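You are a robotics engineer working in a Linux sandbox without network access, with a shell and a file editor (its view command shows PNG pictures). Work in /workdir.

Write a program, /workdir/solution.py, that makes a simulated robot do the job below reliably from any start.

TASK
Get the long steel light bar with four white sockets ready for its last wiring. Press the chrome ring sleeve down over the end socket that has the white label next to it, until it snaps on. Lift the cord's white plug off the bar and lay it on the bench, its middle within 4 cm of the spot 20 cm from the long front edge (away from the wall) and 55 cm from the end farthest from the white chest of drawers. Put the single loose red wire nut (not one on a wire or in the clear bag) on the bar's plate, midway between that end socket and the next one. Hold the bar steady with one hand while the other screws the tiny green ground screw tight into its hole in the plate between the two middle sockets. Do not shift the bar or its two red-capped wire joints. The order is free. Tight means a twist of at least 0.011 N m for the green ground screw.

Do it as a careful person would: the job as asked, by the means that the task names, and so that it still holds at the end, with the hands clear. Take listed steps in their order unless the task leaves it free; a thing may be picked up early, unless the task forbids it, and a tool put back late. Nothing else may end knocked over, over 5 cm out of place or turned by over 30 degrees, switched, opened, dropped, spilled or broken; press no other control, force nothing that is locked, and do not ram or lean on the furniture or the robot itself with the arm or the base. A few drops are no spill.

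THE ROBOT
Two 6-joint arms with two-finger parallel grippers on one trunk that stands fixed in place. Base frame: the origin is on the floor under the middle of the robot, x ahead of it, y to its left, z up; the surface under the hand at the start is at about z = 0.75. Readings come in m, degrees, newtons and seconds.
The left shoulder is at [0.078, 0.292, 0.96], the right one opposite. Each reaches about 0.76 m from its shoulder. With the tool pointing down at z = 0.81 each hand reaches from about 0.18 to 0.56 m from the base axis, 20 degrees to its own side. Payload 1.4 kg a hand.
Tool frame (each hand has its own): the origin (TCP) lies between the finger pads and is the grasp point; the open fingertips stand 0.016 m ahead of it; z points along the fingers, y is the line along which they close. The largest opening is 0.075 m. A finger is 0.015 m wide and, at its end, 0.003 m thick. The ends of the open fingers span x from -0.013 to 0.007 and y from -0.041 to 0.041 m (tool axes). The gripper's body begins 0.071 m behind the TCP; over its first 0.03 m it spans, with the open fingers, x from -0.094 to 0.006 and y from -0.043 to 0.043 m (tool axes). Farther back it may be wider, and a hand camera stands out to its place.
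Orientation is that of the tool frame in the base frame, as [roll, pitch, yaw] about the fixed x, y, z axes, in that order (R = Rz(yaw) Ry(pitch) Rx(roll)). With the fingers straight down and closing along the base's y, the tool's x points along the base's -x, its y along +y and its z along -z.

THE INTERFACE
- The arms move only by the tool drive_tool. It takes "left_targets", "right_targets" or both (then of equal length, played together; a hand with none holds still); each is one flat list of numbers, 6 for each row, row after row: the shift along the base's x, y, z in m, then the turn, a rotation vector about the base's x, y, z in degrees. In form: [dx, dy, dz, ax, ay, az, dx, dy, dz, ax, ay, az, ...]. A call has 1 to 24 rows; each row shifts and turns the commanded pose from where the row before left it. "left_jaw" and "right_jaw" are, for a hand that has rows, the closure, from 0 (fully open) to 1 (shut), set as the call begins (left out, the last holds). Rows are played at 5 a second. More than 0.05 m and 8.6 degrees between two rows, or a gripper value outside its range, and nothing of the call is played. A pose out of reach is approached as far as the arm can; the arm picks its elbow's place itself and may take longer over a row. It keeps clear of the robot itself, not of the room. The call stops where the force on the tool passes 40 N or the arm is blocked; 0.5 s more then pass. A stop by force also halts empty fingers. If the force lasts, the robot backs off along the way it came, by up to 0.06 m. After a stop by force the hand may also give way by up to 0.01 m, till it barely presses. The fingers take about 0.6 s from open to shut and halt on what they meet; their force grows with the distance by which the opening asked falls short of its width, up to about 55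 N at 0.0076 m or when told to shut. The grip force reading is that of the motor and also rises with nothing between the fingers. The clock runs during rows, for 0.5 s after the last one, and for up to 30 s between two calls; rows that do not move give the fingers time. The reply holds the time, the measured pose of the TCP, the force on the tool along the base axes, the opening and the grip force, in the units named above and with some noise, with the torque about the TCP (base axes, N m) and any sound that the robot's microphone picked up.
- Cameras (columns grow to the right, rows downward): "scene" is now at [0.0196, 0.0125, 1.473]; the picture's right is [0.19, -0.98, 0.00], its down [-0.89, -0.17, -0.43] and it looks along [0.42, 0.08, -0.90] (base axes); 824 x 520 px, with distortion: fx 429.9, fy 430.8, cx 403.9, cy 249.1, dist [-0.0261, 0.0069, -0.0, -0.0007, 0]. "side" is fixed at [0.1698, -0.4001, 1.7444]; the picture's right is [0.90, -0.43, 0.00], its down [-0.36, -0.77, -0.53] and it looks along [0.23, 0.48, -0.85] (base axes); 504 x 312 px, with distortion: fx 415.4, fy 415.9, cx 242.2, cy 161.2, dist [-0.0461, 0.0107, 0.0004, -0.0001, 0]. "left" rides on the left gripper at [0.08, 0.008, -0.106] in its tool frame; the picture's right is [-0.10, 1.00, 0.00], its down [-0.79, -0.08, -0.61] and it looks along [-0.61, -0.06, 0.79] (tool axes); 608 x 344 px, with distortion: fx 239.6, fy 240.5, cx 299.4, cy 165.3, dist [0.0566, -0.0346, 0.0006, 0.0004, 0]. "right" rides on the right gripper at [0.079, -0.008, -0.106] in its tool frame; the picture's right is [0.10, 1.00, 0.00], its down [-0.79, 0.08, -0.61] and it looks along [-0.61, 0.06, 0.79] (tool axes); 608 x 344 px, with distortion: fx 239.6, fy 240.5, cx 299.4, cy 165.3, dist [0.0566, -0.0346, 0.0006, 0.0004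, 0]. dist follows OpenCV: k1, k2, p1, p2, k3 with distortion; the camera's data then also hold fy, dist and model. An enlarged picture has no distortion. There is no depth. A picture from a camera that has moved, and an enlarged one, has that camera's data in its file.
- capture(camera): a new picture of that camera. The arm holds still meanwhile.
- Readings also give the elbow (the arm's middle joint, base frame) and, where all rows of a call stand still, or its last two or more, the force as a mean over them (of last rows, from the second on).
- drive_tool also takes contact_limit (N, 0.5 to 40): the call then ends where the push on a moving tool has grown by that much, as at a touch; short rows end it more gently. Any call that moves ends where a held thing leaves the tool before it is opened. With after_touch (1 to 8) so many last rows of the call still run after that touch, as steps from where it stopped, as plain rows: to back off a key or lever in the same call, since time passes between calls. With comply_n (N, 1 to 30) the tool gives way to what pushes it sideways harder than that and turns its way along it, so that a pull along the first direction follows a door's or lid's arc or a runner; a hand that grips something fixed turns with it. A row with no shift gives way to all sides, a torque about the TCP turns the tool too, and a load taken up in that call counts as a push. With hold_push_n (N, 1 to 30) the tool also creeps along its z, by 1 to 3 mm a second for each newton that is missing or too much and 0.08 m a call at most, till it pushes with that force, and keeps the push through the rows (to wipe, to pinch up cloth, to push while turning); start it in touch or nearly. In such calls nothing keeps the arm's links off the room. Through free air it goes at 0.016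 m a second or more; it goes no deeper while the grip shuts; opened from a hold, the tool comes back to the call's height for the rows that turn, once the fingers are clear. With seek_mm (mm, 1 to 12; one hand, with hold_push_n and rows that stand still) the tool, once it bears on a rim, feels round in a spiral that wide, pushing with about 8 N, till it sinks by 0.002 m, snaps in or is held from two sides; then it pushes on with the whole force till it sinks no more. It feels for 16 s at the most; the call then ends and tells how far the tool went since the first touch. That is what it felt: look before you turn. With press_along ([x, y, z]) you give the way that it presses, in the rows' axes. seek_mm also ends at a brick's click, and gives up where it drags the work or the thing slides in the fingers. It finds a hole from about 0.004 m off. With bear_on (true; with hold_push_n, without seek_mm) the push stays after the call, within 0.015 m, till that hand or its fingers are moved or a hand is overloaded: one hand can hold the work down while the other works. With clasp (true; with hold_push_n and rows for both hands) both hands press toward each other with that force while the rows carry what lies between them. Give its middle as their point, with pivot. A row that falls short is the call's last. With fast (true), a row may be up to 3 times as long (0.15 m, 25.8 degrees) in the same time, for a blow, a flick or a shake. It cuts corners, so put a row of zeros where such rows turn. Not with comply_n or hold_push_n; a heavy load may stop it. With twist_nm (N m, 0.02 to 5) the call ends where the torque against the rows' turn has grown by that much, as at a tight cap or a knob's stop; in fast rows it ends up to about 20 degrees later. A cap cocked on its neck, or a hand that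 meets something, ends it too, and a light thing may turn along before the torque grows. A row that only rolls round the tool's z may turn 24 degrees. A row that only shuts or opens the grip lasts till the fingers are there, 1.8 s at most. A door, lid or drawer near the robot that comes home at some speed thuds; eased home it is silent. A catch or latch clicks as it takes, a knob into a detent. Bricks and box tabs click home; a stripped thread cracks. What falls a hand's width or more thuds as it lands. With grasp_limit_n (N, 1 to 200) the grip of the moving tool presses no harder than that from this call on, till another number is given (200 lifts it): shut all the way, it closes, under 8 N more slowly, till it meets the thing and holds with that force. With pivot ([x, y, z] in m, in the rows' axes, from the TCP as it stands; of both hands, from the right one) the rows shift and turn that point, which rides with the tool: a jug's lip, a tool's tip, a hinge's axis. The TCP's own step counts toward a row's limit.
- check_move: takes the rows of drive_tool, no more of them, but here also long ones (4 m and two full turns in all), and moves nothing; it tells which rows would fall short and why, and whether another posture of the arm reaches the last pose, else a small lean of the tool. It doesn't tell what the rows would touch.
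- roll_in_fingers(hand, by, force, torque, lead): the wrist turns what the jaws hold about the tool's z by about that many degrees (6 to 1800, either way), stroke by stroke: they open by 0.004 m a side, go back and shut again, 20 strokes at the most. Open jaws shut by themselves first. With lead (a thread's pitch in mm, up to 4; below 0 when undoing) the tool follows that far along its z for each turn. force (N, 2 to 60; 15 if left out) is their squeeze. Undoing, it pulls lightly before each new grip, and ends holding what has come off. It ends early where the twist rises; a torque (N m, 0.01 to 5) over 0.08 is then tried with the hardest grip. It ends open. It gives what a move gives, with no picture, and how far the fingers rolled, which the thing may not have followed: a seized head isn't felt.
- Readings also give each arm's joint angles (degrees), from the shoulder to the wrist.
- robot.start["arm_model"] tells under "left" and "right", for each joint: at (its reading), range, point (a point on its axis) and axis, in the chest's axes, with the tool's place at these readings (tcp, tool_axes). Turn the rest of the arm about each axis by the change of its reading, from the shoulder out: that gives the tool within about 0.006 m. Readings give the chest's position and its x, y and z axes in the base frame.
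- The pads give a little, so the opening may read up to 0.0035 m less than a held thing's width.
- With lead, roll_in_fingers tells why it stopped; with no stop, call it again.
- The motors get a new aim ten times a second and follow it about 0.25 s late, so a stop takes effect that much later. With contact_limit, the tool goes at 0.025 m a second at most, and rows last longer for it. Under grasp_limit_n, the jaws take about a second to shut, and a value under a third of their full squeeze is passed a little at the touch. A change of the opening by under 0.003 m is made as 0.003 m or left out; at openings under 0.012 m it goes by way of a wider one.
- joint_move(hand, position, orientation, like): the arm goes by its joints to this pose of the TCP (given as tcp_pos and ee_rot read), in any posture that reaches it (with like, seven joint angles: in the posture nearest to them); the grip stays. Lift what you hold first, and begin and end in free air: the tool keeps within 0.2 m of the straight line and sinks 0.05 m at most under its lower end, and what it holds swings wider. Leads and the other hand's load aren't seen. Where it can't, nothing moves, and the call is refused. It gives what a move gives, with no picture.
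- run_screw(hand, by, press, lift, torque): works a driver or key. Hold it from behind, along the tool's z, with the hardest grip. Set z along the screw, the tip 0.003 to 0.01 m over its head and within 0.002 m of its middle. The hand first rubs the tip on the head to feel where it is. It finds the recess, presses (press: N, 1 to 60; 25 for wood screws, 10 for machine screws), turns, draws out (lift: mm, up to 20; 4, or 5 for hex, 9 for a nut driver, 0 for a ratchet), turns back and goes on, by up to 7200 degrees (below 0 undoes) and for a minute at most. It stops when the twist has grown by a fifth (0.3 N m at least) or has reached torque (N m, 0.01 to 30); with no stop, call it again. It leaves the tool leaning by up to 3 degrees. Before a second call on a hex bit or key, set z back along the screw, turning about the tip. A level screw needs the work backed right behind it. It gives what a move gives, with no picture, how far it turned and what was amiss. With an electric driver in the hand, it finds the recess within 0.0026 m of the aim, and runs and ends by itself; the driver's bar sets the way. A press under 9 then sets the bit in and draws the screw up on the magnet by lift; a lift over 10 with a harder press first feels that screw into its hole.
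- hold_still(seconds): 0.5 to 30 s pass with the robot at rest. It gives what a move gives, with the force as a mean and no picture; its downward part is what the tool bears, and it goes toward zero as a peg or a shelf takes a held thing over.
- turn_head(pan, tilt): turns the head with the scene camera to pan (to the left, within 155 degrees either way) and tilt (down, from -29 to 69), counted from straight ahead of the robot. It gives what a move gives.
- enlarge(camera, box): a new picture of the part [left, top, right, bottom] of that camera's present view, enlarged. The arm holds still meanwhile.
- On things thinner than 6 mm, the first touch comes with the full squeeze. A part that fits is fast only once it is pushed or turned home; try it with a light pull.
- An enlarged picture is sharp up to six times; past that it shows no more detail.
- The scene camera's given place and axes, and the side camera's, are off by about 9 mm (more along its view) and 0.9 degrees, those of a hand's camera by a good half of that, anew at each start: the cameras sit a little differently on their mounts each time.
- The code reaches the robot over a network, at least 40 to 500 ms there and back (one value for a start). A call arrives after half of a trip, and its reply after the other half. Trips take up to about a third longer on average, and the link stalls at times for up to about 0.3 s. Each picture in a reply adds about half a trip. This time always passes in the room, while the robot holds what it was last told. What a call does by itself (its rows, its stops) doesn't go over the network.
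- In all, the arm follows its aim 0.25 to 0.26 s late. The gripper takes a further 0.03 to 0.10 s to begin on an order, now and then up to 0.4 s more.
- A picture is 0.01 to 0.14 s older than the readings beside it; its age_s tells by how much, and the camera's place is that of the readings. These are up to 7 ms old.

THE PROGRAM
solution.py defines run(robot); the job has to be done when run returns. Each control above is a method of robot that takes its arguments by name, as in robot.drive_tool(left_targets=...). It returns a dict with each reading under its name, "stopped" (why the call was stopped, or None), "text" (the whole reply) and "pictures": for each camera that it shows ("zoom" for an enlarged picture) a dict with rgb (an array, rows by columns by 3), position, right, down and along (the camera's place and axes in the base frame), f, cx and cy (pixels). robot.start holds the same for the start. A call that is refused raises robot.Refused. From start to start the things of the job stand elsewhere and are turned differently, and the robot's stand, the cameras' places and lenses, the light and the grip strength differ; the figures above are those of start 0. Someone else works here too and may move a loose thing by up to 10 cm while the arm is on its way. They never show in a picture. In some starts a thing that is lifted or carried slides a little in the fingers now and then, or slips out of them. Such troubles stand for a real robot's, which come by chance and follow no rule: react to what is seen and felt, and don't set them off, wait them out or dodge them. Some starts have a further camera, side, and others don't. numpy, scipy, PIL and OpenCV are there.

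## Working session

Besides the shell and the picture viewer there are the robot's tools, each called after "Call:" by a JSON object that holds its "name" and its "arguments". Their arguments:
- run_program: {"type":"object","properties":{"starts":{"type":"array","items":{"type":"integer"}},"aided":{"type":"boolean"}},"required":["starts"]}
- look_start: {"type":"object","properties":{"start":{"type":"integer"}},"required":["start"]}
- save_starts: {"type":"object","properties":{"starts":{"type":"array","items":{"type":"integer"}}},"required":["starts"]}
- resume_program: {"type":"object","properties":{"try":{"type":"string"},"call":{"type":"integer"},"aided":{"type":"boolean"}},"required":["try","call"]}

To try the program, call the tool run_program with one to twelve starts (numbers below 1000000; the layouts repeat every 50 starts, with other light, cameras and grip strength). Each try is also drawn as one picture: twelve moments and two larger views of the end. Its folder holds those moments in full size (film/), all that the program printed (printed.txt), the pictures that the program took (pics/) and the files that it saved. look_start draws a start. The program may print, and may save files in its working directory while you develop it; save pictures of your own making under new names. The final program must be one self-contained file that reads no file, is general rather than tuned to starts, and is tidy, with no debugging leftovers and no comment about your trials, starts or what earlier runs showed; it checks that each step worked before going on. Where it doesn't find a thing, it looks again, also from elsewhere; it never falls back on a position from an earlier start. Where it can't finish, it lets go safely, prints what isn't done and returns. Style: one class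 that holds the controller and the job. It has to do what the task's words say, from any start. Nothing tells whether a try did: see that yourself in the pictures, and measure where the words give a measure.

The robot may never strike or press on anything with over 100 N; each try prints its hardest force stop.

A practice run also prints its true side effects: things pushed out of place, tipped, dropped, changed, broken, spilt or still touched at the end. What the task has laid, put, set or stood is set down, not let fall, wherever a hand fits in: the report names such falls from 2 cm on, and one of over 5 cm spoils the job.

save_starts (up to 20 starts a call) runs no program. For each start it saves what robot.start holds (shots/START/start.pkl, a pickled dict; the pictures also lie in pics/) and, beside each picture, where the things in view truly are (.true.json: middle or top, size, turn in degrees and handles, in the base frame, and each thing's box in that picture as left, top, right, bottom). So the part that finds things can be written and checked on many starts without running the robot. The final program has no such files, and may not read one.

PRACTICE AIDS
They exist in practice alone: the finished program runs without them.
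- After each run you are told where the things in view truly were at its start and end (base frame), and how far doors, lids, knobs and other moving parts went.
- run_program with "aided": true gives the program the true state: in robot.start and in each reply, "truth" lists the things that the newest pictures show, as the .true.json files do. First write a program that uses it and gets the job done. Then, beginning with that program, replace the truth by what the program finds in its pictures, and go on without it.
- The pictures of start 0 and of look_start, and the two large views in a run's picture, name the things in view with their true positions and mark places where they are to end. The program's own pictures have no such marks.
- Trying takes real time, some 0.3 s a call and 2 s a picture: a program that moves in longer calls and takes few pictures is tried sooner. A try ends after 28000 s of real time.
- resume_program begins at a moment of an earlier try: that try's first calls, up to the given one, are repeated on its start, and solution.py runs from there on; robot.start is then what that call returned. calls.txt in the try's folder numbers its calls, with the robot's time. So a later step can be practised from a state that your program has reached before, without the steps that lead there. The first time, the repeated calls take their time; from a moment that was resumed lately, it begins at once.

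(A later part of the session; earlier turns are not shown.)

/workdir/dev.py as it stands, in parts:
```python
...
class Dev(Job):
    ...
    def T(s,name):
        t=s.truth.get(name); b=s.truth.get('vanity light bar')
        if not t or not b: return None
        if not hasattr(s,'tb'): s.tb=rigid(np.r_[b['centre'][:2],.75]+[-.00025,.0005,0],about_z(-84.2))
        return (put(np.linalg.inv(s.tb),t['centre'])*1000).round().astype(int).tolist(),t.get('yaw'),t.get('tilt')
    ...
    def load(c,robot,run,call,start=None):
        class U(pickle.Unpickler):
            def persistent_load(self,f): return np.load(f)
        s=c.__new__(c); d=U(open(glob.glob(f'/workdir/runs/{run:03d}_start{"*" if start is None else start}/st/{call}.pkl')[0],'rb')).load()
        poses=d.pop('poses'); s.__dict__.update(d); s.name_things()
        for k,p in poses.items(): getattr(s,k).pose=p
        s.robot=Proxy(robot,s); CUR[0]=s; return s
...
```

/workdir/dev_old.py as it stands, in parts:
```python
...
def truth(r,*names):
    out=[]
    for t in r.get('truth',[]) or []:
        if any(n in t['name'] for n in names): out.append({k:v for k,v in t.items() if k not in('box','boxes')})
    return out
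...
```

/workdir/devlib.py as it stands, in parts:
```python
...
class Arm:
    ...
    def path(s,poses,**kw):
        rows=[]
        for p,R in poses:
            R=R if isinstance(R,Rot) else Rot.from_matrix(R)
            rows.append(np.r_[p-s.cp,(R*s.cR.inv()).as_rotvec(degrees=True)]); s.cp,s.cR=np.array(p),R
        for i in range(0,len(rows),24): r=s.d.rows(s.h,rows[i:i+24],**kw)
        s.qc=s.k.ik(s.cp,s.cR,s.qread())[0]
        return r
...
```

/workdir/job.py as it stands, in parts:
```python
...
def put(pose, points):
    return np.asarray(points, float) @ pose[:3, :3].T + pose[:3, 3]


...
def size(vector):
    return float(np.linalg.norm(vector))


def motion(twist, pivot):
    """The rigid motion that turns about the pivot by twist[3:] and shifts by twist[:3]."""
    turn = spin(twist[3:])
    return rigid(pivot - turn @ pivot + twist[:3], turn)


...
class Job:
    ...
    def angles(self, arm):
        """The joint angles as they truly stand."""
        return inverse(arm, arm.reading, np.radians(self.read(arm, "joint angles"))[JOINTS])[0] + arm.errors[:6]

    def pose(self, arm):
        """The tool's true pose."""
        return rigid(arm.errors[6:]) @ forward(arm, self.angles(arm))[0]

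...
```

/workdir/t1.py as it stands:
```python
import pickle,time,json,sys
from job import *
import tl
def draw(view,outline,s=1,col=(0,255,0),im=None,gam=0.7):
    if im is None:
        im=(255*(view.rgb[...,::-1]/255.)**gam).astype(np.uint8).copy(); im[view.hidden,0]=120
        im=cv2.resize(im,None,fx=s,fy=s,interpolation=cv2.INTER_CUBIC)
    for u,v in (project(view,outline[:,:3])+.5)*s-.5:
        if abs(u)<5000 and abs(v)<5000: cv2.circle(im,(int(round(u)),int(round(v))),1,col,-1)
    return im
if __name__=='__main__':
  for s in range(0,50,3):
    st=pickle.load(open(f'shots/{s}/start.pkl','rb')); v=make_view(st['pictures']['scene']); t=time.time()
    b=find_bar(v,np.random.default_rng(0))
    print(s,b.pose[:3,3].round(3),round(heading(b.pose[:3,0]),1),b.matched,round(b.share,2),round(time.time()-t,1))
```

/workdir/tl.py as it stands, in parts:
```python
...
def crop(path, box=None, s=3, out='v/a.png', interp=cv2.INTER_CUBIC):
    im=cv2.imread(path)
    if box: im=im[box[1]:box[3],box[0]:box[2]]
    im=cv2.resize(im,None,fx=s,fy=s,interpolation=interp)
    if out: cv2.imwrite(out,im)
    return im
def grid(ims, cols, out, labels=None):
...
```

```bash
cd /workdir; awk '/> drive_screw/,/MARK screw/' runs/038_start3/log.txt | cut -c1-200 | head -130
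```

```text
> drive_screw @75 
> calibrate @75 right
  locate#18 right  271 0.61 tw [ 3.5 -3.4 -3.4] [ 0.4  2.3 -1.7] tip [ 57.5 -22.4 115.4] 1.6
< calibrate @75-78 None R tip [ 57.5 -22.4 115.4] yaw 102 lean 27 w 74.9 Fz -1.1 
> seek @78 ground screw
  speck#19 [-141.9   77.7    6. ]
< seek @78-79 None L tip [-386.3 -162.1  201.8] yaw 114 lean 1 w 42.2 Fz -0.3 at [-141.9   77.7    6. ] truth [([-143, 78, 3], -90.0, 0)]
> hold_bar @79 
  locate#20 right  110 0.71 tw [-2.9 -0.4 -0.3] [ 0.1  0.4 -0. ] tip [183.3 -49.4  79.1] 1.2
  locate#21 right  96 0.7 tw [ 0.3  0.7 -0.5] [-0.  -0.1 -0.1] tip [185.7 -52.   29. ] 1.0
< settle @84-87 True R tip [185.9 -52.   12.8] yaw -0 lean 0 w 15.5 Fz 1.9 miss [ 0.3 -0.8  0.3]
  locate#22 right  84 0.64 tw [-0.2  1.1 -0.4] [ 0.  -0.2  0.1] tip [185.8 -51.7  12.7] 1.3
< settle @88-91 True R tip [185.  -52.3   4.7] yaw -0 lean 0 w 15.5 Fz 1.6 miss [-0.1  0.   0.2]
< grip @91-92 None R tip [185.2 -52.    4. ] yaw -0 lean 0 w 2.0 Fz 2.2 
< hold_bar @79-93 None L tip [-386.9 -162.   202.1] yaw 114 lean 1 w 42.2 Fz 0.4 
> start_screw @93 
> pick_screw @93 
> close_in @93 ground screw
  locate#23 left  107 0.61 tw [-0.7 -1.  -1.1] [ 0.2  0.5 -0.2] tip [-142.3   80.4   60.2] 1.5
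  speck#24 [-142.7   80.     6. ]
< settle @99-106 True L tip [-142.8   80.2   23.4] yaw -30 lean 5 w 18.8 Fz 0.3 miss [0.1 0.1 0.6]
  locate#25 left  103 0.66 tw [0.2 0.3 3.2] [-0.1 -0.3  0. ] tip [-143.2   81.5   19.7] 1.5
  speck#26 [-146.5   80.1    6. ]
< settle @108-112 True L tip [-146.3   80.6   11.9] yaw -30 lean 5 w 18.8 Fz 0.3 miss [ 0.5 -0.1  1.1]
< close_in @93-112 None L tip [-146.3   80.6   11.9] yaw -30 lean 5 w 18.8 Fz 0.3 at [-146.5   80.1    6. ] truth [([-143, 78, 3], -90.0, 0)]
  fit#27 screw 77 0.8 [-142.3   77.8    3.9] yaw 114 tilt 0
< settle @113-127 False L tip [-142.8   78.3    2.3] yaw -30 lean 5 w 18.8 Fz 5.9 miss [0.4 0.6 1.6]
  fit#28 screw 65 0.69 [-139.3   77.     3.9] yaw 114 tilt 0
< settle @128-142 False L tip [-141.1   77.7    1.7] yaw -30 lean 4 w 19.1 Fz 7.4 miss [0.6 1.9 1. ]
  fit#29 screw 73 0.76 [-138.5   76.3    4.5] yaw 114 tilt 0
< settle @143-157 False L tip [-139.8   77.     1.5] yaw -30 lean 5 w 19.1 Fz 9.6 miss [0.5 1.4 0.2]
  fit#30 screw 79 0.82 [-137.1   76.     3.9] yaw 114 tilt 0
< settle @158-163 True L tip [-136.5   76.4    1.4] yaw -31 lean 5 w 19.1 Fz 7.8 miss [ 0.5 -0.6  0.7]
< grip @163-164 None L tip [-116.2   72.9    1.2] yaw -32 lean 7 w 7.3 Fz 8.7 
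< pick_screw @93-164 [19.4 -0.  17.4] L tip [-116.2   72.9    1.2] yaw -32 lean 7 w 7.3 Fz 8.7 ([-123, 77, 4], -95.0, 7)
  locate#31 left  222 0.57 tw [-2.7 -3.4  0.7] [0.6 0.4 0.3] tip [-32.5  12.4  39.9] 1.8
  locate#32 left FAILED 187 0.49 tw [-0.5 -0.3  0.1] [0. 0. 0.] tip [-30.    5.3  21. ] 2.0
< settle @172-186 False L tip [-31.3   4.1  13.8] yaw 114 lean 1 w 7.3 Fz 8.0 miss [-1.  -0.1  2.2]
  locate#33 left FAILED 178 0.48 tw [-0.2 -0.3 -1. ] [ 0. -0.  0.] tip [-30.5   3.9  13.8] 2.3
< lower @187-201 False L tip [-31.5   4.5  13.4] yaw 114 lean 1 w 6.6 Fz 11.8 miss [-0.8  0.3  6.8]
  locate#34 left  199 0.54 tw [-0.2 -0.  -1.6] [0.1 0.  0. ] tip [-30.6   4.4  15.1] 1.5
< lower @202-230 False L tip [-30.9   5.1  14.6] yaw 113 lean 1 w 6.3 Fz 13.5 miss [-0.2 -0.2 10.1]
  locate#35 left  196 0.52 tw [ 0.2 -0.  -0.3] [ 0. -0.  0.] tip [-30.5   4.5  15.1] 1.5
< lower @231-259 False L tip [-31.2   5.   14.6] yaw 113 lean 1 w 6.3 Fz 17.6 miss [-0.3  0.2 11.8]
< turn_screw @260-261 None L tip [-33.1   3.4  13.1] yaw 105 lean 1 w 6.3 Fz 18.8 ([-30, 5, 16], 22.0, 1)
> thread_holds @261 
< thread_holds @261-269 True L tip [-31.2   6.6  14.7] yaw 105 lean 0 w 6.3 Fz 14.2 ([-28, 9, 17], 21.0, 1)
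< start_screw @93-269 None L tip [-31.2   6.6  14.7] yaw 105 lean 0 w 6.3 Fz 14.2 
> tighten_screw @269 
< release @269-270 None L tip [-34.6   5.9  15.1] yaw 105 lean 1 w 18.2 Fz 14.3 
  locate#36 left  191 0.57 tw [-0.4 -1.7  0.1] [-0.2 -0.1  0. ] tip [-31.7   9.8  15.5] 1.5
< lower @273-333 False L tip [-19.7  -7.6   6.6] yaw 110 lean 13 w 18.5 Fz 9.2 miss [ 5.4 -3.1  2.9]
< grip @333-334 RAISED Slipped("the left hand's grip has missed")
< release @334-335 None L tip [-17.8 -10.4   6.8] yaw 110 lean 12 w 17.8 Fz 7.8 
  locate#37 left  204 0.6 tw [-2.3  1.7  1.2] [0.2 0.3 0.1] tip [-21.8 -27.7   4.1] 1.3
< lower @338-376 True L tip [-22.2 -20.2   3.4] yaw 107 lean 5 w 17.8 Fz 4.9 miss [-7.4 -2.  -0.3]
< grip @376-377 RAISED Slipped("the left hand's grip has missed")
< release @377-378 None L tip [-25.8 -24.    5. ] yaw 107 lean 7 w 17.8 Fz 5.3 
  locate#38 left  191 0.58 tw [3.  0.5 0.3] [-0.  -0.5  0.2] tip [-21.5 -13.5   8.4] 1.6
< lower @381-416 False L tip [-23.5 -13.2   3.7] yaw 108 lean 2 w 17.8 Fz 6.5 miss [-0.6  0.   0. ]
< grip @416-417 RAISED Slipped("the left hand's grip has missed")
< release @417-418 None L tip [-21.2  -9.5   3.7] yaw 108 lean 2 w 17.8 Fz 7.0 
  locate#39 left  185 0.58 tw [0.8 1.6 0.3] [ 0.1 -0.1  0.2] tip [-19.7 -10.4   3.9] 1.3
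< lower @421-448 True L tip [-23.1 -12.7   3.6] yaw 108 lean 2 w 18.2 Fz 2.8 miss [-0.  -0.3 -0. ]
< grip @448-449 RAISED Slipped("the left hand's grip has missed")
< tighten_screw @269-449 RAISED Slipped("the left hand's grip has missed")
< drive_screw @75-449 RAISED Slipped("the left hand's grip has missed")
> let_go @449 left
< release @449-450 None L tip [-22.1 -10.6   3.8] yaw 108 lean 3 w 13.9 Fz 3.9 
< let_go @449-451 None L tip [-27.3 -20.1  42.3] yaw 108 lean 2 w 13.9 Fz -2.3 
> let_go @451 right
< release @451-452 None R tip [183.8 -52.    1.9] yaw 0 lean 1 w 15.8 Fz 10.2 
< let_go @451-453 None R tip [186.1 -58.6  29.3] yaw -0 lean 2 w 15.8 Fz -2.5 
the left hand's grip has missed
== MARK screw 453
```

```bash
cd /workdir; for s in 2 4 6; do echo "=== $s"; awk '/> drive_screw/,/MARK screw/' runs/038_start$s/log.txt | grep -v '^>' | cut -c1-170 | sed -n '2,48p'; done
```

```text
=== 2
< calibrate @76-79 None R tip [ 46.2 -37.4 119. ] yaw 101 lean 27 w 74.9 Fz -0.5 
  speck#19 [-140.8   76.6    6. ]
< seek @79-80 None L tip [-426.6 -145.7  206. ] yaw 114 lean 1 w 42.5 Fz -0.2 at [-140.8   76.6    6. ] truth [([-143, 78, 3], -90.0, 0)]
  locate#20 right  109 0.62 tw [ 1.7 -2.1 -0.6] [-0.4  0.4  0.3] tip [181.4 -56.3  78.7] 0.8
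  locate#21 right  96 0.67 tw [ 1.2  1.  -0.7] [-0.4  0.2 -0. ] tip [185.5 -53.1  26.9] 1.1
< settle @85-95 True R tip [185.1 -53.1  11.9] yaw -0 lean 0 w 15.6 Fz 0.9 miss [-0.9 -0.1 -0.6]
  locate#22 right  95 0.68 tw [-0.3  1.7 -0.2] [-0.1 -0.   0.1] tip [186.  -53.9  12. ] 0.8
< settle @96-105 True R tip [185.4 -52.4   3. ] yaw -0 lean 0 w 15.6 Fz 0.4 miss [-0.2 -0.4 -1.5]
< grip @105-106 None R tip [185.  -51.1   2.9] yaw -0 lean 1 w 2.0 Fz 0.6 
< hold_bar @80-107 None L tip [-427.1 -145.5  206.1] yaw 114 lean 1 w 42.5 Fz 0.5 
  locate#23 left  134 0.6 tw [2.  3.2 2.4] [ 0.2 -0.5  0.3] tip [-137.1   75.9   55.5] 1.6
  speck#24 [-144.    78.4    6. ]
< settle @113-116 True L tip [-144.1   79.    22.7] yaw -36 lean 9 w 18.3 Fz 0.8 miss [ 0.6  0.2 -0.1]
  locate#25 left  98 0.55 tw [-1.1 -0.1 -0.4] [ 0.2  0.1 -0.1] tip [-145.7   82.2   22.8] 1.0
  speck#26 [-142.2   80.5    6. ]
< settle @118-121 True L tip [-142.8   80.7   10.6] yaw -36 lean 9 w 18.3 Fz 0.1 miss [ 0.1  0.6 -0.2]
< close_in @107-121 None L tip [-142.8   80.7   10.6] yaw -36 lean 9 w 18.3 Fz 0.1 at [-142.2   80.5    6. ] truth [([-143, 78, 3], -90.0, 0)]
  fit#27 screw 70 0.68 [-141.2   77.8    4.8] yaw 54 tilt 0
< settle @122-136 False L tip [-140.9   79.1    3. ] yaw -36 lean 9 w 18.3 Fz 5.2 miss [ 1.3 -0.1  1.4]
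  fit#28 screw 71 0.76 [-139.2   76.5    4.4] yaw 114 tilt 0
< settle @137-151 False L tip [-140.    77.7    2.4] yaw -36 lean 8 w 18.3 Fz 7.1 miss [1.2 0.9 1.2]
  fit#29 screw 74 0.79 [-138.5   75.4    4. ] yaw 114 tilt 0
< settle @152-166 False L tip [-139.1   76.9    1.8] yaw -36 lean 7 w 18.3 Fz 9.1 miss [1.4 0.8 0.9]
  fit#30 screw 72 0.77 [-137.6   74.4    3.6] yaw 113 tilt 0
< settle @167-181 False L tip [-138.2   75.8    1.4] yaw -36 lean 8 w 18.3 Fz 12.2 miss [1.3 0.8 1.1]
< grip @181-182 None L tip [-134.9   69.3    0.9] yaw -36 lean 8 w 7.4 Fz 11.9 
< pick_screw @107-182 [ 5.7  0.  19. ] L tip [-134.9   69.3    0.9] yaw -36 lean 8 w 7.4 Fz 11.9 ([-139, 73, 6], -91.0, 28)
  locate#31 left  226 0.55 tw [ -2.5 -20.8   3.3] [-1.1  0.4  0.2] tip [ 23.9 -10.8  55.4] 2.2
  locate#32 left  192 0.54 tw [ 0.8  3.4 -0.4] [0.3 0.1 0.2] tip [-15.9 -10.6  23.4] 1.5
< settle @190-193 True L tip [-24.9  -7.9  14.6] yaw 114 lean 7 w 7.4 Fz 0.6 miss [-0.  -0.6  1.4]
  locate#33 left  191 0.57 tw [ 0.2 -0.   0.1] [-0. -0. -0.] tip [-24.6  -7.7  14.4] 1.1
< lower @194-205 True L tip [-25.9  -7.4   8.6] yaw 114 lean 7 w 7.4 Fz 0.7 miss [ 0.3  0.4 -0.1]
  locate#34 left  172 0.53 tw [ 0.1 -0.2  0.1] [-0.  -0.1 -0.1] tip [-25.5  -7.2   8.2] 1.1
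< lower @206-210 True L tip [-26.4  -9.1   4.6] yaw 114 lean 7 w 7.4 Fz 1.0 miss [-1.5  0.7 -2. ]
  locate#35 left  172 0.53 tw [-0.  -0.6 -0.1] [ 0. -0. -0.] tip [-26.6  -8.6   4.3] 1.2
< lower @211-211 True L tip [-26.6  -8.6   4.3] yaw 114 lean 7 w 7.4 Fz 1.0 miss [-1.   0.9 -0.8]
< turn_screw @212-213 None L tip [-22.7  -5.5   5. ] yaw 45 lean 8 w 7.4 Fz 2.0 ([-8, -3, 8], -8.0, 26)
< thread_holds @213-216 False L tip [-25.2  -9.5   8.6] yaw 45 lean 7 w 7.4 Fz -0.1 ([-10, -7, 11], -8.0, 26)
< turn_screw @217-218 None L tip [-27.2 -12.5   7.8] yaw 113 lean 7 w 7.4 Fz -1.5 ([-13, -12, 10], 59.0, 27)
  locate#36 left  184 0.56 tw [0.4 0.9 0.7] [-0.  -0.   0.1] tip [-25.8 -13.    6.8] 1.2
< settle @219-225 True L tip [-25.8  -7.8  12.2] yaw 114 lean 7 w 7.4 Fz 0.6 miss [-0.   0.3 -1. ]
  locate#37 left  181 0.54 tw [-0.2 -0.1 -0.4] [ 0.  0. -0.] tip [-25.4  -7.6  12.7] 1.5
< lower @226-229 True L tip [-26.7  -8.3   8.5] yaw 114 lean 7 w 7.4 Fz 0.2 miss [-0.7  1.  -0.1]
  locate#38 left  171 0.52 tw [0.3 0.2 0. ] [ 0.  -0.1 -0. ] tip [-26.2  -8.5   8.4] 1.2
< lower @230-243 True L tip [-26.3  -9.4   6.1] yaw 114 lean 7 w 7.4 Fz 0.0 miss [-1.7  0.5 -0.6]
  locate#39 left  172 0.52 tw [-0.3 -0.9 -0. ] [-0.  -0.  -0.1] tip [-26.5  -8.9   6. ] 1.1
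< lower @244-256 True L tip [-26.2  -8.4   4.6] yaw 114 lean 7 w 7.4 Fz 0.7 miss [-0.7  0.5 -0.6]
=== 4
< calibrate @84-87 None R tip [125.   -3.9 104.6] yaw 99 lean 22 w 75.0 Fz 0.7 
  speck#19 [-143.5   78.3    6. ]
< seek @87-88 None L tip [-399.7 -237.   201. ] yaw 115 lean 1 w 42.2 Fz -1.9 at [-143.5   78.3    6. ] truth [([-143, 78, 3], -90.0, 0)]
  locate#20 right  97 0.68 tw [-5.  -1.5  1.3] [-0.   0.9  0.1] tip [183.7 -46.3  78.9] 1.0
  locate#21 right  94 0.69 tw [-1.   1.  -0.3] [-0.3  0.2 -0.1] tip [185.2 -48.   29.9] 1.4
< settle @93-96 True R tip [185.5 -52.3  13.5] yaw 0 lean 0 w 15.8 Fz 1.8 miss [-0.1 -0.5  1. ]
  locate#22 right  84 0.63 tw [-0.6  0.7  0. ] [-0.1 -0.1 -0. ] tip [185.5 -51.7  13.3] 1.0
< settle @97-101 True R tip [185.  -52.9   3.2] yaw 0 lean 0 w 15.8 Fz 0.7 miss [-0.7 -0.  -1.3]
< grip @101-102 None R tip [184.8 -52.6   3.4] yaw -0 lean 0 w 1.9 Fz 1.5 
< hold_bar @88-103 None L tip [-400.4 -236.   202.1] yaw 115 lean 1 w 42.2 Fz -0.7 
  locate#23 left  129 0.63 tw [ 0.3  1.6 -1. ] [ 0.   0.2 -0.1] tip [-138.2   82.7   61.9] 1.6
  speck#24 [-144.3   78.5    6. ]
< settle @109-111 True L tip [-144.5   78.6   22.7] yaw -30 lean 10 w 18.2 Fz 1.4 miss [ 0.1  0.2 -0.1]
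  locate#25 left  110 0.58 tw [ 3.2 -0.6  0.1] [0.  0.1 0. ] tip [-145.1   76.7   22.9] 1.6
  speck#26 [-143.4   80.4    6. ]
< settle @113-116 True L tip [-143.8   81.    12.1] yaw -30 lean 10 w 18.2 Fz -0.3 miss [0.5 0.5 1.3]
< close_in @103-116 None L tip [-143.8   81.    12.1] yaw -30 lean 10 w 18.2 Fz -0.3 at [-143.4   80.4    6. ] truth [([-143, 78, 3], -90.0, 0)]
  fit#27 screw 77 0.8 [-141.3   79.4    3.3] yaw 114 tilt 0
< settle @117-131 False L tip [-141.5   78.9    1.4] yaw -30 lean 10 w 18.4 Fz 4.7 miss [-0.5  0.2  1.3]
  fit#28 screw 75 0.8 [-140.1   77.7    3.1] yaw 113 tilt 0
< settle @132-145 True L tip [-140.5   77.9    0.5] yaw -30 lean 9 w 18.6 Fz 7.4 miss [0.2 0.5 0.6]
  fit#29 screw 78 0.81 [-138.5   76.     2. ] yaw 114 tilt 0
< settle @146-160 False L tip [-139.5   77.2   -0.2] yaw -30 lean 10 w 18.4 Fz 8.5 miss [1.2 1.1 1. ]
  fit#30 screw 71 0.76 [-137.5   75.3    1.1] yaw 113 tilt 0
< settle @161-175 False L tip [-138.1   76.7   -1.3] yaw -30 lean 9 w 18.4 Fz 11.0 miss [1.3 0.7 0.8]
< grip @175-176 RAISED Slipped("the left hand's grip has missed")
< pick_screw @103-176 RAISED Slipped("the left hand's grip has missed")
< start_screw @103-176 RAISED Slipped("the left hand's grip has missed")
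< drive_screw @84-176 RAISED Slipped("the left hand's grip has missed")
< release @176-177 None L tip [-129.6   78.1   -0.8] yaw -31 lean 11 w 18.9 Fz 9.8 
< let_go @176-178 None L tip [-129.3   48.    11.9] yaw -32 lean 13 w 18.9 Fz -1.8 
< release @178-179 None R tip [184.3 -53.8   0.3] yaw 1 lean 1 w 15.7 Fz 11.2 
< let_go @178-180 None R tip [185.9 -56.5  25.1] yaw 0 lean 2 w 15.8 Fz -3.3 
the left hand's grip has missed
== MARK screw 180
=== 6
  locate#19 right  295 0.51 tw [16.7 -0.9  1.8] [-2.5 -0.5  0.3] tip [199.  -36.7  96.1] 1.7
< calibrate @72-78 None R tip [199.  -36.7  96.1] yaw 105 lean 24 w 75.1 Fz -0.5 
  speck#20 [-142.8   76.9    6. ]
< seek @78-79 None L tip [-341.3 -203.   204.2] yaw 113 lean 1 w 42.3 Fz -0.8 at [-142.8   76.9    6. ] truth [([-143, 78, 3], -90.0, 0)]
  locate#21 right  110 0.66 tw [-3.5  3.2 -0.5] [0.4 0.5 0.6] tip [187.9 -47.7  82.7] 1.2
  locate#22 right  98 0.7 tw [-0.5  0.5 -0.8] [ 0.1 -0.2  0. ] tip [185.5 -49.6  30.3] 1.1
< settle @86-88 True R tip [185.9 -52.4  13.5] yaw -0 lean 0 w 16.2 Fz 0.3 miss [-0.1 -0.9  1. ]
  locate#23 right  90 0.67 tw [ 0.  -0.2 -0.3] [ 0.1 -0.3 -0. ] tip [185.1 -53.1  13.4] 1.1
< settle @89-91 True R tip [185.2 -52.4   5.2] yaw -0 lean 0 w 16.2 Fz 0.0 miss [-0.2 -0.3  0.7]
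< grip @91-92 None R tip [185.1 -52.    2.7] yaw -0 lean 0 w 2.0 Fz 2.0 
< hold_bar @79-93 None L tip [-341.5 -202.5  204.3] yaw 114 lean 1 w 42.3 Fz -0.6 
  locate#24 left  104 0.54 tw [ 2.5 -0.1 -1.6] [-0.  -0.6 -0.3] tip [-140.8   79.2   60.1] 1.6
  speck#25 [-144.   79.    6.]
< settle @99-100 True L tip [-143.4   78.1   24.2] yaw -25 lean 7 w 18.3 Fz -0.5 miss [-0.8 -0.7  1.4]
  locate#26 left  103 0.63 tw [1.6 0.4 1.2] [-0.1  0.   0.2] tip [-144.2   78.    22.7] 1.4
  speck#27 [-144.    80.3    6. ]
< settle @102-106 True L tip [-144.    80.1   10. ] yaw -25 lean 7 w 18.3 Fz -0.4 miss [-0.2  0.  -0.8]
< close_in @93-106 None L tip [-144.    80.1   10. ] yaw -25 lean 7 w 18.3 Fz -0.4 at [-144.    80.3    6. ] truth [([-143, 78, 3], -90.0, 0)]
  fit#28 screw 84 0.89 [-141.4   78.2    3.2] yaw 114 tilt 0
< settle @107-121 False L tip [-141.3   78.7    1.8] yaw -25 lean 8 w 18.6 Fz 5.1 miss [ 0.6 -0.1  1.7]
  fit#29 screw 88 0.85 [-139.2   77.5    3. ] yaw 114 tilt 1
< settle @122-136 False L tip [-139.9   78.4    0.8] yaw -25 lean 7 w 18.3 Fz 6.4 miss [0.9 0.8 1. ]
  fit#30 screw 90 0.87 [-137.9   77.1    2.3] yaw 114 tilt 1
< settle @137-151 False L tip [-138.7   78.3   -0. ] yaw -25 lean 7 w 18.6 Fz 9.2 miss [1.2 1.  0.9]
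  fit#31 screw 94 0.93 [-137.   77.    2.] yaw 114 tilt 1
< settle @152-163 True L tip [-137.8   77.7   -0.5] yaw -25 lean 7 w 18.6 Fz 9.4 miss [0.6 0.9 0.7]
< grip @163-164 None L tip [-133.1   73.6   -0.8] yaw -26 lean 7 w 7.0 Fz 9.7 
< pick_screw @93-164 [ 5.3  0.  18.9] L tip [-133.1   73.6   -0.8] yaw -26 lean 7 w 7.0 Fz 9.7 ([-135, 75, 4], -109.0, 50)
  locate#32 left FAILED 182 0.47 tw [-8.3 -3.8 -0.9] [-0.2  0.6  2. ] tip [-22.1  -1.8  54.4] 2.2
  locate#33 left  225 0.62 tw [-9.9 -3.9  0.3] [0.1 0.7 2.2] tip [-26.5   2.2  23.5] 2.1
< settle @172-186 False L tip [-25.   -9.1  11.7] yaw 114 lean 6 w 7.0 Fz -0.7 miss [-1.  -0.5 -1.2]
  locate#34 left  187 0.55 tw [ 0.6 -0.8  0.9] [-0.1 -0.1 -0. ] tip [-25.6  -9.6  10.7] 1.7
< lower @187-200 True L tip [-25.   -7.9   8.4] yaw 114 lean 6 w 7.0 Fz 0.5 miss [ 0.2 -0.3 -0.1]
  locate#35 left  193 0.58 tw [ 0.4  0.2 -0.2] [ 0.  0. -0.] tip [-24.3  -8.3   8.3] 1.9
< lower @201-204 True L tip [-26.2  -9.6   5.8] yaw 114 lean 6 w 7.0 Fz -1.1 miss [-1.6  0.7 -0.7]
  locate#36 left  199 0.6 tw [-0.1  1.1 -0.2] [-0.   0.   0.1] tip [-24.8 -10.    5.4] 1.5
< lower @205-215 True L tip [-24.9  -8.4   4.4] yaw 114 lean 6 w 7.0 Fz -0.2 miss [-0.2 -0.6 -0.6]
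< turn_screw @216-217 None L tip [-20.7  -5.7   4.2] yaw 45 lean 7 w 7.0 Fz 0.2 ([-22, -11, 6], -38.0, 44)
< thread_holds @217-220 False L tip [-22.1  -9.5   9.3] yaw 44 lean 6 w 7.0 Fz -1.0 ([-22, -15, 10], -38.0, 43)
< turn_screw @221-222 None L tip [-23.9 -10.7  10.5] yaw 113 lean 6 w 7.0 Fz -2.2 ([-26, -14, 11], 30.0, 44)
  locate#37 left  196 0.58 tw [1.1 1.6 0.3] [ 0.  -0.   0.1] tip [-21.8 -12.1   9.7] 1.8
< settle @223-227 True L tip [-26.2  -8.   11.5] yaw 114 lean 6 w 7.0 Fz -0.7 miss [-0.   0.7 -1.5]
  locate#38 left  203 0.6 tw [-0.1  0.2 -0.2] [-0.   0.1 -0. ] tip [-25.8  -7.9  11.3] 1.5
< lower @228-239 True L tip [-25.6  -8.7   8. ] yaw 113 lean 6 w 7.0 Fz -0.1 miss [-0.6  0.1 -0.5]
  locate#39 left  199 0.6 tw [-0.3 -1.1  0. ] [-0.  -0.  -0.1] tip [-26.3  -8.4   7.7] 1.5
< lower @240-259 True L tip [-25.2  -7.5   5.5] yaw 114 lean 6 w 7.0 Fz -0.3 miss [ 0.6 -0.1 -1. ]
  locate#40 left  193 0.59 tw [-0.2 -0.6 -0.2] [ 0.   0.  -0.1] tip [-25.3  -7.5   5.3] 1.6
```

```bash
cd /workdir; python - <<'E'
from tl import *
ims=[cv2.imread(f) for f in ['runs/038_start2/d027_screw.jpg','runs/038_start3/d027_screw.jpg','runs/038_start4/d027_screw.jpg','runs/038_start6/d028_screw.jpg','runs/038_start4/d028_screw.jpg','runs/038_start6/d029_screw.jpg']]
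grid(ims,3,'v/b.png')
E
```

```text
(no output)
```

View /workdir/v/b.png

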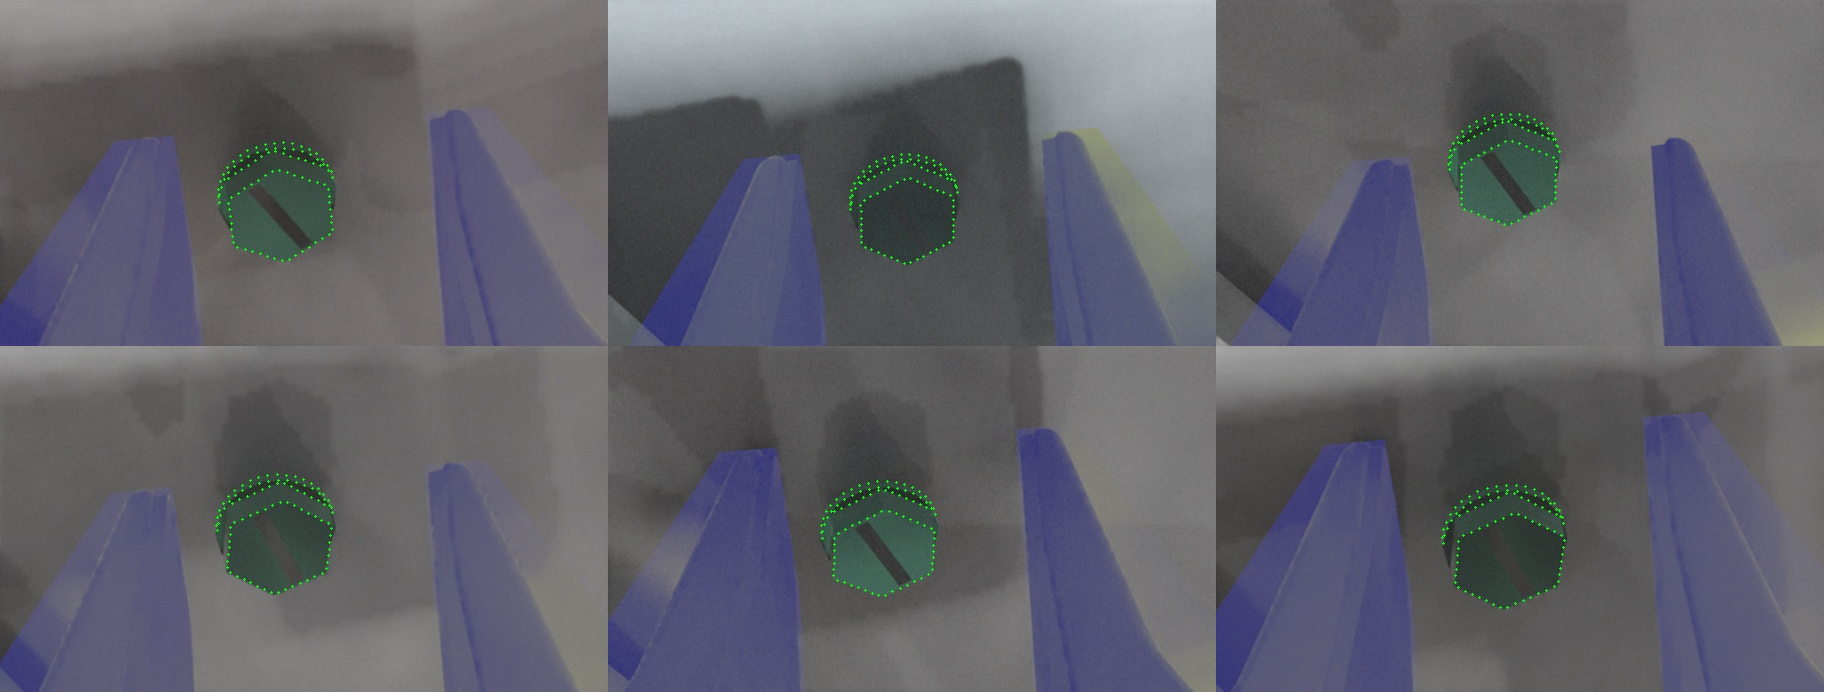

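```bash
cd /workdir; cat > t15.py <<'E'
import sys,re
from dev import *
run=int(sys.argv[1])
class U(pickle.Unpickler):
    def persistent_load(self,f): return None
def points(j,arm):
    q=j.angles(arm); pose=np.eye(4); P=[]
    for p,a,ang in zip(arm.points,arm.axes,q-arm.zero):
        P.append(put(pose,p)); pose=pose@motion(np.r_[0,0,0,ang*a],p)
    return np.array(P)+arm.errors[6:]
for start in map(int,sys.argv[2:]):
    d=f'runs/{run:03d}_start{start}'; n=max(int(os.path.basename(f)[:-4]) for f in glob.glob(d+'/st/*.pkl'))
    last=None; out=[]; near=[]; t0=None; sw=None
    for c in range(n+1):
        if not os.path.exists(f'{d}/st/{c}.pkl'): continue
        j=Job.__new__(Job); j.__dict__.update(U(open(f'{d}/st/{c}.pkl','rb')).load())
        t=j.truth.get('vanity light bar')
        if t is None or j.bar is None: continue
        cur=np.r_[np.array(t['centre'][:2])*1000,t['yaw']]
        if t0 is None: t0=cur
        if last is None or (cur!=last).any(): out.append(f'{c}:{(cur-t0).round(1).tolist()}')
        last=cur
        P=points(j,j.left); shade=put(j.bar,[-.112,.140,.357])
        h=min(size((p-shade)[:2]) for p in P[3:]); k=3+np.argmin([size((p-shade)[:2]) for p in P[3:]])
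        if h<.125: near.append((c,round(h*1000),round(P[k][2]*1000),int(k)))
    print(start,'bar',' '.join(out)); 
    near.sort(key=lambda e:size([e[1],max(0,1050-e[2])])); print('  lamp',near[:14])
E
python t15.py 38 2 3 4 6; grep -n "^< \(hold_bar\|pick_screw\|let_go\|calibrate\|close_in\)" runs/038_start4/log.txt | cut -c1-60; python - <<'E'
import json
d=json.load(open('shots/0/pics/000_scene.true.json')) if __import__('os').path.exists('shots/0/pics/000_scene.true.json') else None
import glob
for f in glob.glob('shots/0/**/*.true.json',recursive=True):
    d=json.load(open(f)); 
    for t in (d if isinstance(d,list) else d.get('things',[])):
        if 'lamp ' in t['name'] or 'shade' in t['name']: print(f[-22:],t)
E
```

```text
2 bar 5:[0.0, 0.0, 0.0] 35:[0.0, 1.0, 0.0] 106:[-1.0, 0.0, 0.0] 110:[-1.0, 1.0, 0.0] 131:[0.0, 1.0, 0.0] 184:[-6.0, 2.0, 2.0] 185:[-17.0, 2.0, 5.0] 186:[-1.0, -14.0, 0.0] 187:[-1.0, -15.0, 0.0] 192:[0.0, -15.0, 0.0] 197:[0.0, -14.0, 0.0] 261:[0.0, -13.0, 0.0] 290:[1.0, -13.0, 0.0] 334:[1.0, -12.0, 0.0] 412:[1.0, -11.0, 0.0] 417:[2.0, -11.0, 0.0] 478:[3.0, -9.0, 0.0] 479:[1.0, -8.0, 0.0]
  lamp [(113, 54, 966, 4), (114, 54, 965, 4), (115, 54, 964, 4), (117, 51, 961, 4), (118, 51, 961, 4), (116, 54, 961, 4), (110, 91, 995, 4), (111, 90, 993, 4), (112, 90, 993, 4), (119, 54, 955, 4), (109, 112, 1049, 4), (121, 51, 949, 4), (122, 49, 948, 4), (108, 114, 1059, 4)]
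3 bar 5:[0.0, 0.0, 0.0] 114:[0.0, 1.0, 0.0] 166:[-1.0, 1.0, 0.0] 276:[0.0, 1.0, 0.0] 336:[-1.0, 1.0, 0.0] 385:[-1.0, 2.0, 0.0] 433:[0.0, 2.0, 0.0] 452:[1.0, 3.0, 1.0] 453:[0.0, 3.0, 1.0] 505:[-1.0, 3.0, 1.0] 554:[0.0, 3.0, 1.0] 557:[-1.0, 3.0, 1.0]
  lamp [(99, 57, 962, 4), (100, 57, 961, 4), (104, 57, 961, 4), (105, 57, 961, 4), (106, 58, 959, 4), (107, 55, 955, 4), (108, 55, 955, 4), (101, 59, 956, 4), (103, 59, 956, 4), (102, 59, 955, 4), (95, 112, 1050, 4), (97, 97, 994, 4), (98, 97, 994, 4), (96, 98, 994, 4)]
4 bar 5:[0.0, 0.0, 0.0] 133:[0.0, 1.0, 0.0] 178:[-5.0, 2.0, 1.0] 179:[-5.0, 2.0, 2.0] 180:[-5.0, 2.0, 1.0] 274:[-6.0, 2.0, 1.0]
  lamp [(181, 75, 1004, 4), (110, 54, 966, 4), (107, 88, 999, 4), (108, 88, 999, 4), (106, 89, 998, 4), (111, 54, 961, 4), (112, 56, 961, 4), (113, 56, 961, 4), (109, 57, 960, 4), (114, 56, 956, 4), (115, 55, 953, 4), (116, 53, 951, 4), (117, 52, 950, 4), (105, 117, 1048, 4)]
6 bar 5:[0.0, 0.0, 0.0] 92:[-1.0, 0.0, 0.0] 121:[0.0, 0.0, 0.0] 125:[0.0, 1.0, 0.0] 166:[-1.0, 1.0, 0.0] 167:[-7.0, 1.0, 2.0] 189:[-7.0, 2.0, 2.0] 204:[-6.0, 2.0, 2.0] 308:[-5.0, 2.0, 2.0] 344:[-5.0, 3.0, 2.0] 432:[-4.0, 3.0, 2.0] 484:[-3.0, 5.0, 2.0] 485:[-5.0, 4.0, 2.0] 538:[-4.0, 4.0, 2.0] 629:[-13.0, -1.0, -1.0]
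  lamp [(99, 54, 964, 4), (97, 87, 997, 4), (98, 87, 997, 4), (100, 53, 962, 4), (101, 53, 960, 4), (102, 53, 960, 4), (96, 89, 995, 4), (103, 53, 954, 4), (104, 51, 951, 4), (105, 51, 951, 4), (95, 114, 1048, 4), (107, 49, 947, 4), (106, 50, 947, 4), (94, 120, 1055, 4)]
12:< calibrate @10-13 None L tip [-81.4  -5.7 106.6] yaw 75 
42:< close_in @44-64 None L tip [-22.9 -18.1   5.4] yaw 41 l
59:< calibrate @84-87 None R tip [125.   -3.9 104.6] yaw 99 
70:< hold_bar @88-103 None L tip [-400.4 -236.   202.1] yaw 
80:< close_in @103-116 None L tip [-143.8   81.    12.1] yaw
90:< pick_screw @103-176 RAISED Slipped("the left hand's gri
95:< let_go @176-178 None L tip [-129.3   48.    11.9] yaw -
98:< let_go @178-180 None R tip [185.9 -56.5  25.1] yaw 0 le
128:< close_in @189-242 None R tip [327.5  25.8   7.9] yaw 8
154:< close_in @283-296 None R tip [ 175.7 -174.     9.9] ya
```

```bash
cd /workdir; ls shots/0 shots/0/pics | head -20; grep -l -i "shade" -r shots/*/ --include=*.json | head -3; python - <<'E'
import json,glob
seen=set()
for f in glob.glob('shots/[0135]/**/*.true.json',recursive=True):
    d=json.load(open(f))
    L=d if isinstance(d,list) else [v for v in d.values() if isinstance(v,list)][0]
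    for t in L:
        if 'desk lamp' in t['name'] and t['name'] not in seen: seen.add(t['name']); print(f,t)
E
python - <<'E'
from tl import *
import glob
fs=sorted(glob.glob('runs/038_start2/film/*')); print(fs)
E
```

```text
shots/0:
pics
start.pkl

shots/0/pics:
000_left.json
000_left.png
000_left.true.json
000_right.json
000_right.png
000_right.true.json
000_scene.json
000_scene.png
000_scene.true.json
000_side.json
000_side.png
000_side.true.json
['runs/038_start2/film/00_0s.png', 'runs/038_start2/film/01_26s.png', 'runs/038_start2/film/02_70s.png', 'runs/038_start2/film/03_125s.png', 'runs/038_start2/film/04_183s.png', 'runs/038_start2/film/05_255s.png', 'runs/038_start2/film/06_356s.png', 'runs/038_start2/film/07_489s.png', 'runs/038_start2/film/08_638s.png', 'runs/038_start2/film/09_788s.png', 'runs/038_start2/film/10_920s.png', 'runs/038_start2/film/11_1031s.png']
```

```bash
cd /workdir; python - <<'E'
import json,glob
seen={}
for f in glob.glob('shots/*/pics/*.true.json'):
    d=json.load(open(f))
    L=d if isinstance(d,list) else [v for v in d.values() if isinstance(v,list)][0]
    for t in L:
        if 'lamp' in t['name'] and 'holder' not in t['name'] and t['name'] not in seen: seen[t['name']]=1; print(f,t)
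E
python - <<'E'
from tl import *
import glob
ims=[crop('shots/0/pics/000_side.png',None,1.65,None),crop('runs/036_start3/pics/'+sorted(f for f in __import__('os').listdir('runs/036_start3/pics') if f.endswith('scene.png'))[-3],None,1,None),cv2.imread('runs/038_start2/film/04_183s.png'),cv2.imread('runs/038_start2/film/05_255s.png')]
print([i.shape for i in ims]); grid(ims,2,'v/b.png')
E
```

```text
[(515, 832, 3), (520, 824, 3), (400, 640, 3), (400, 640, 3)]
```

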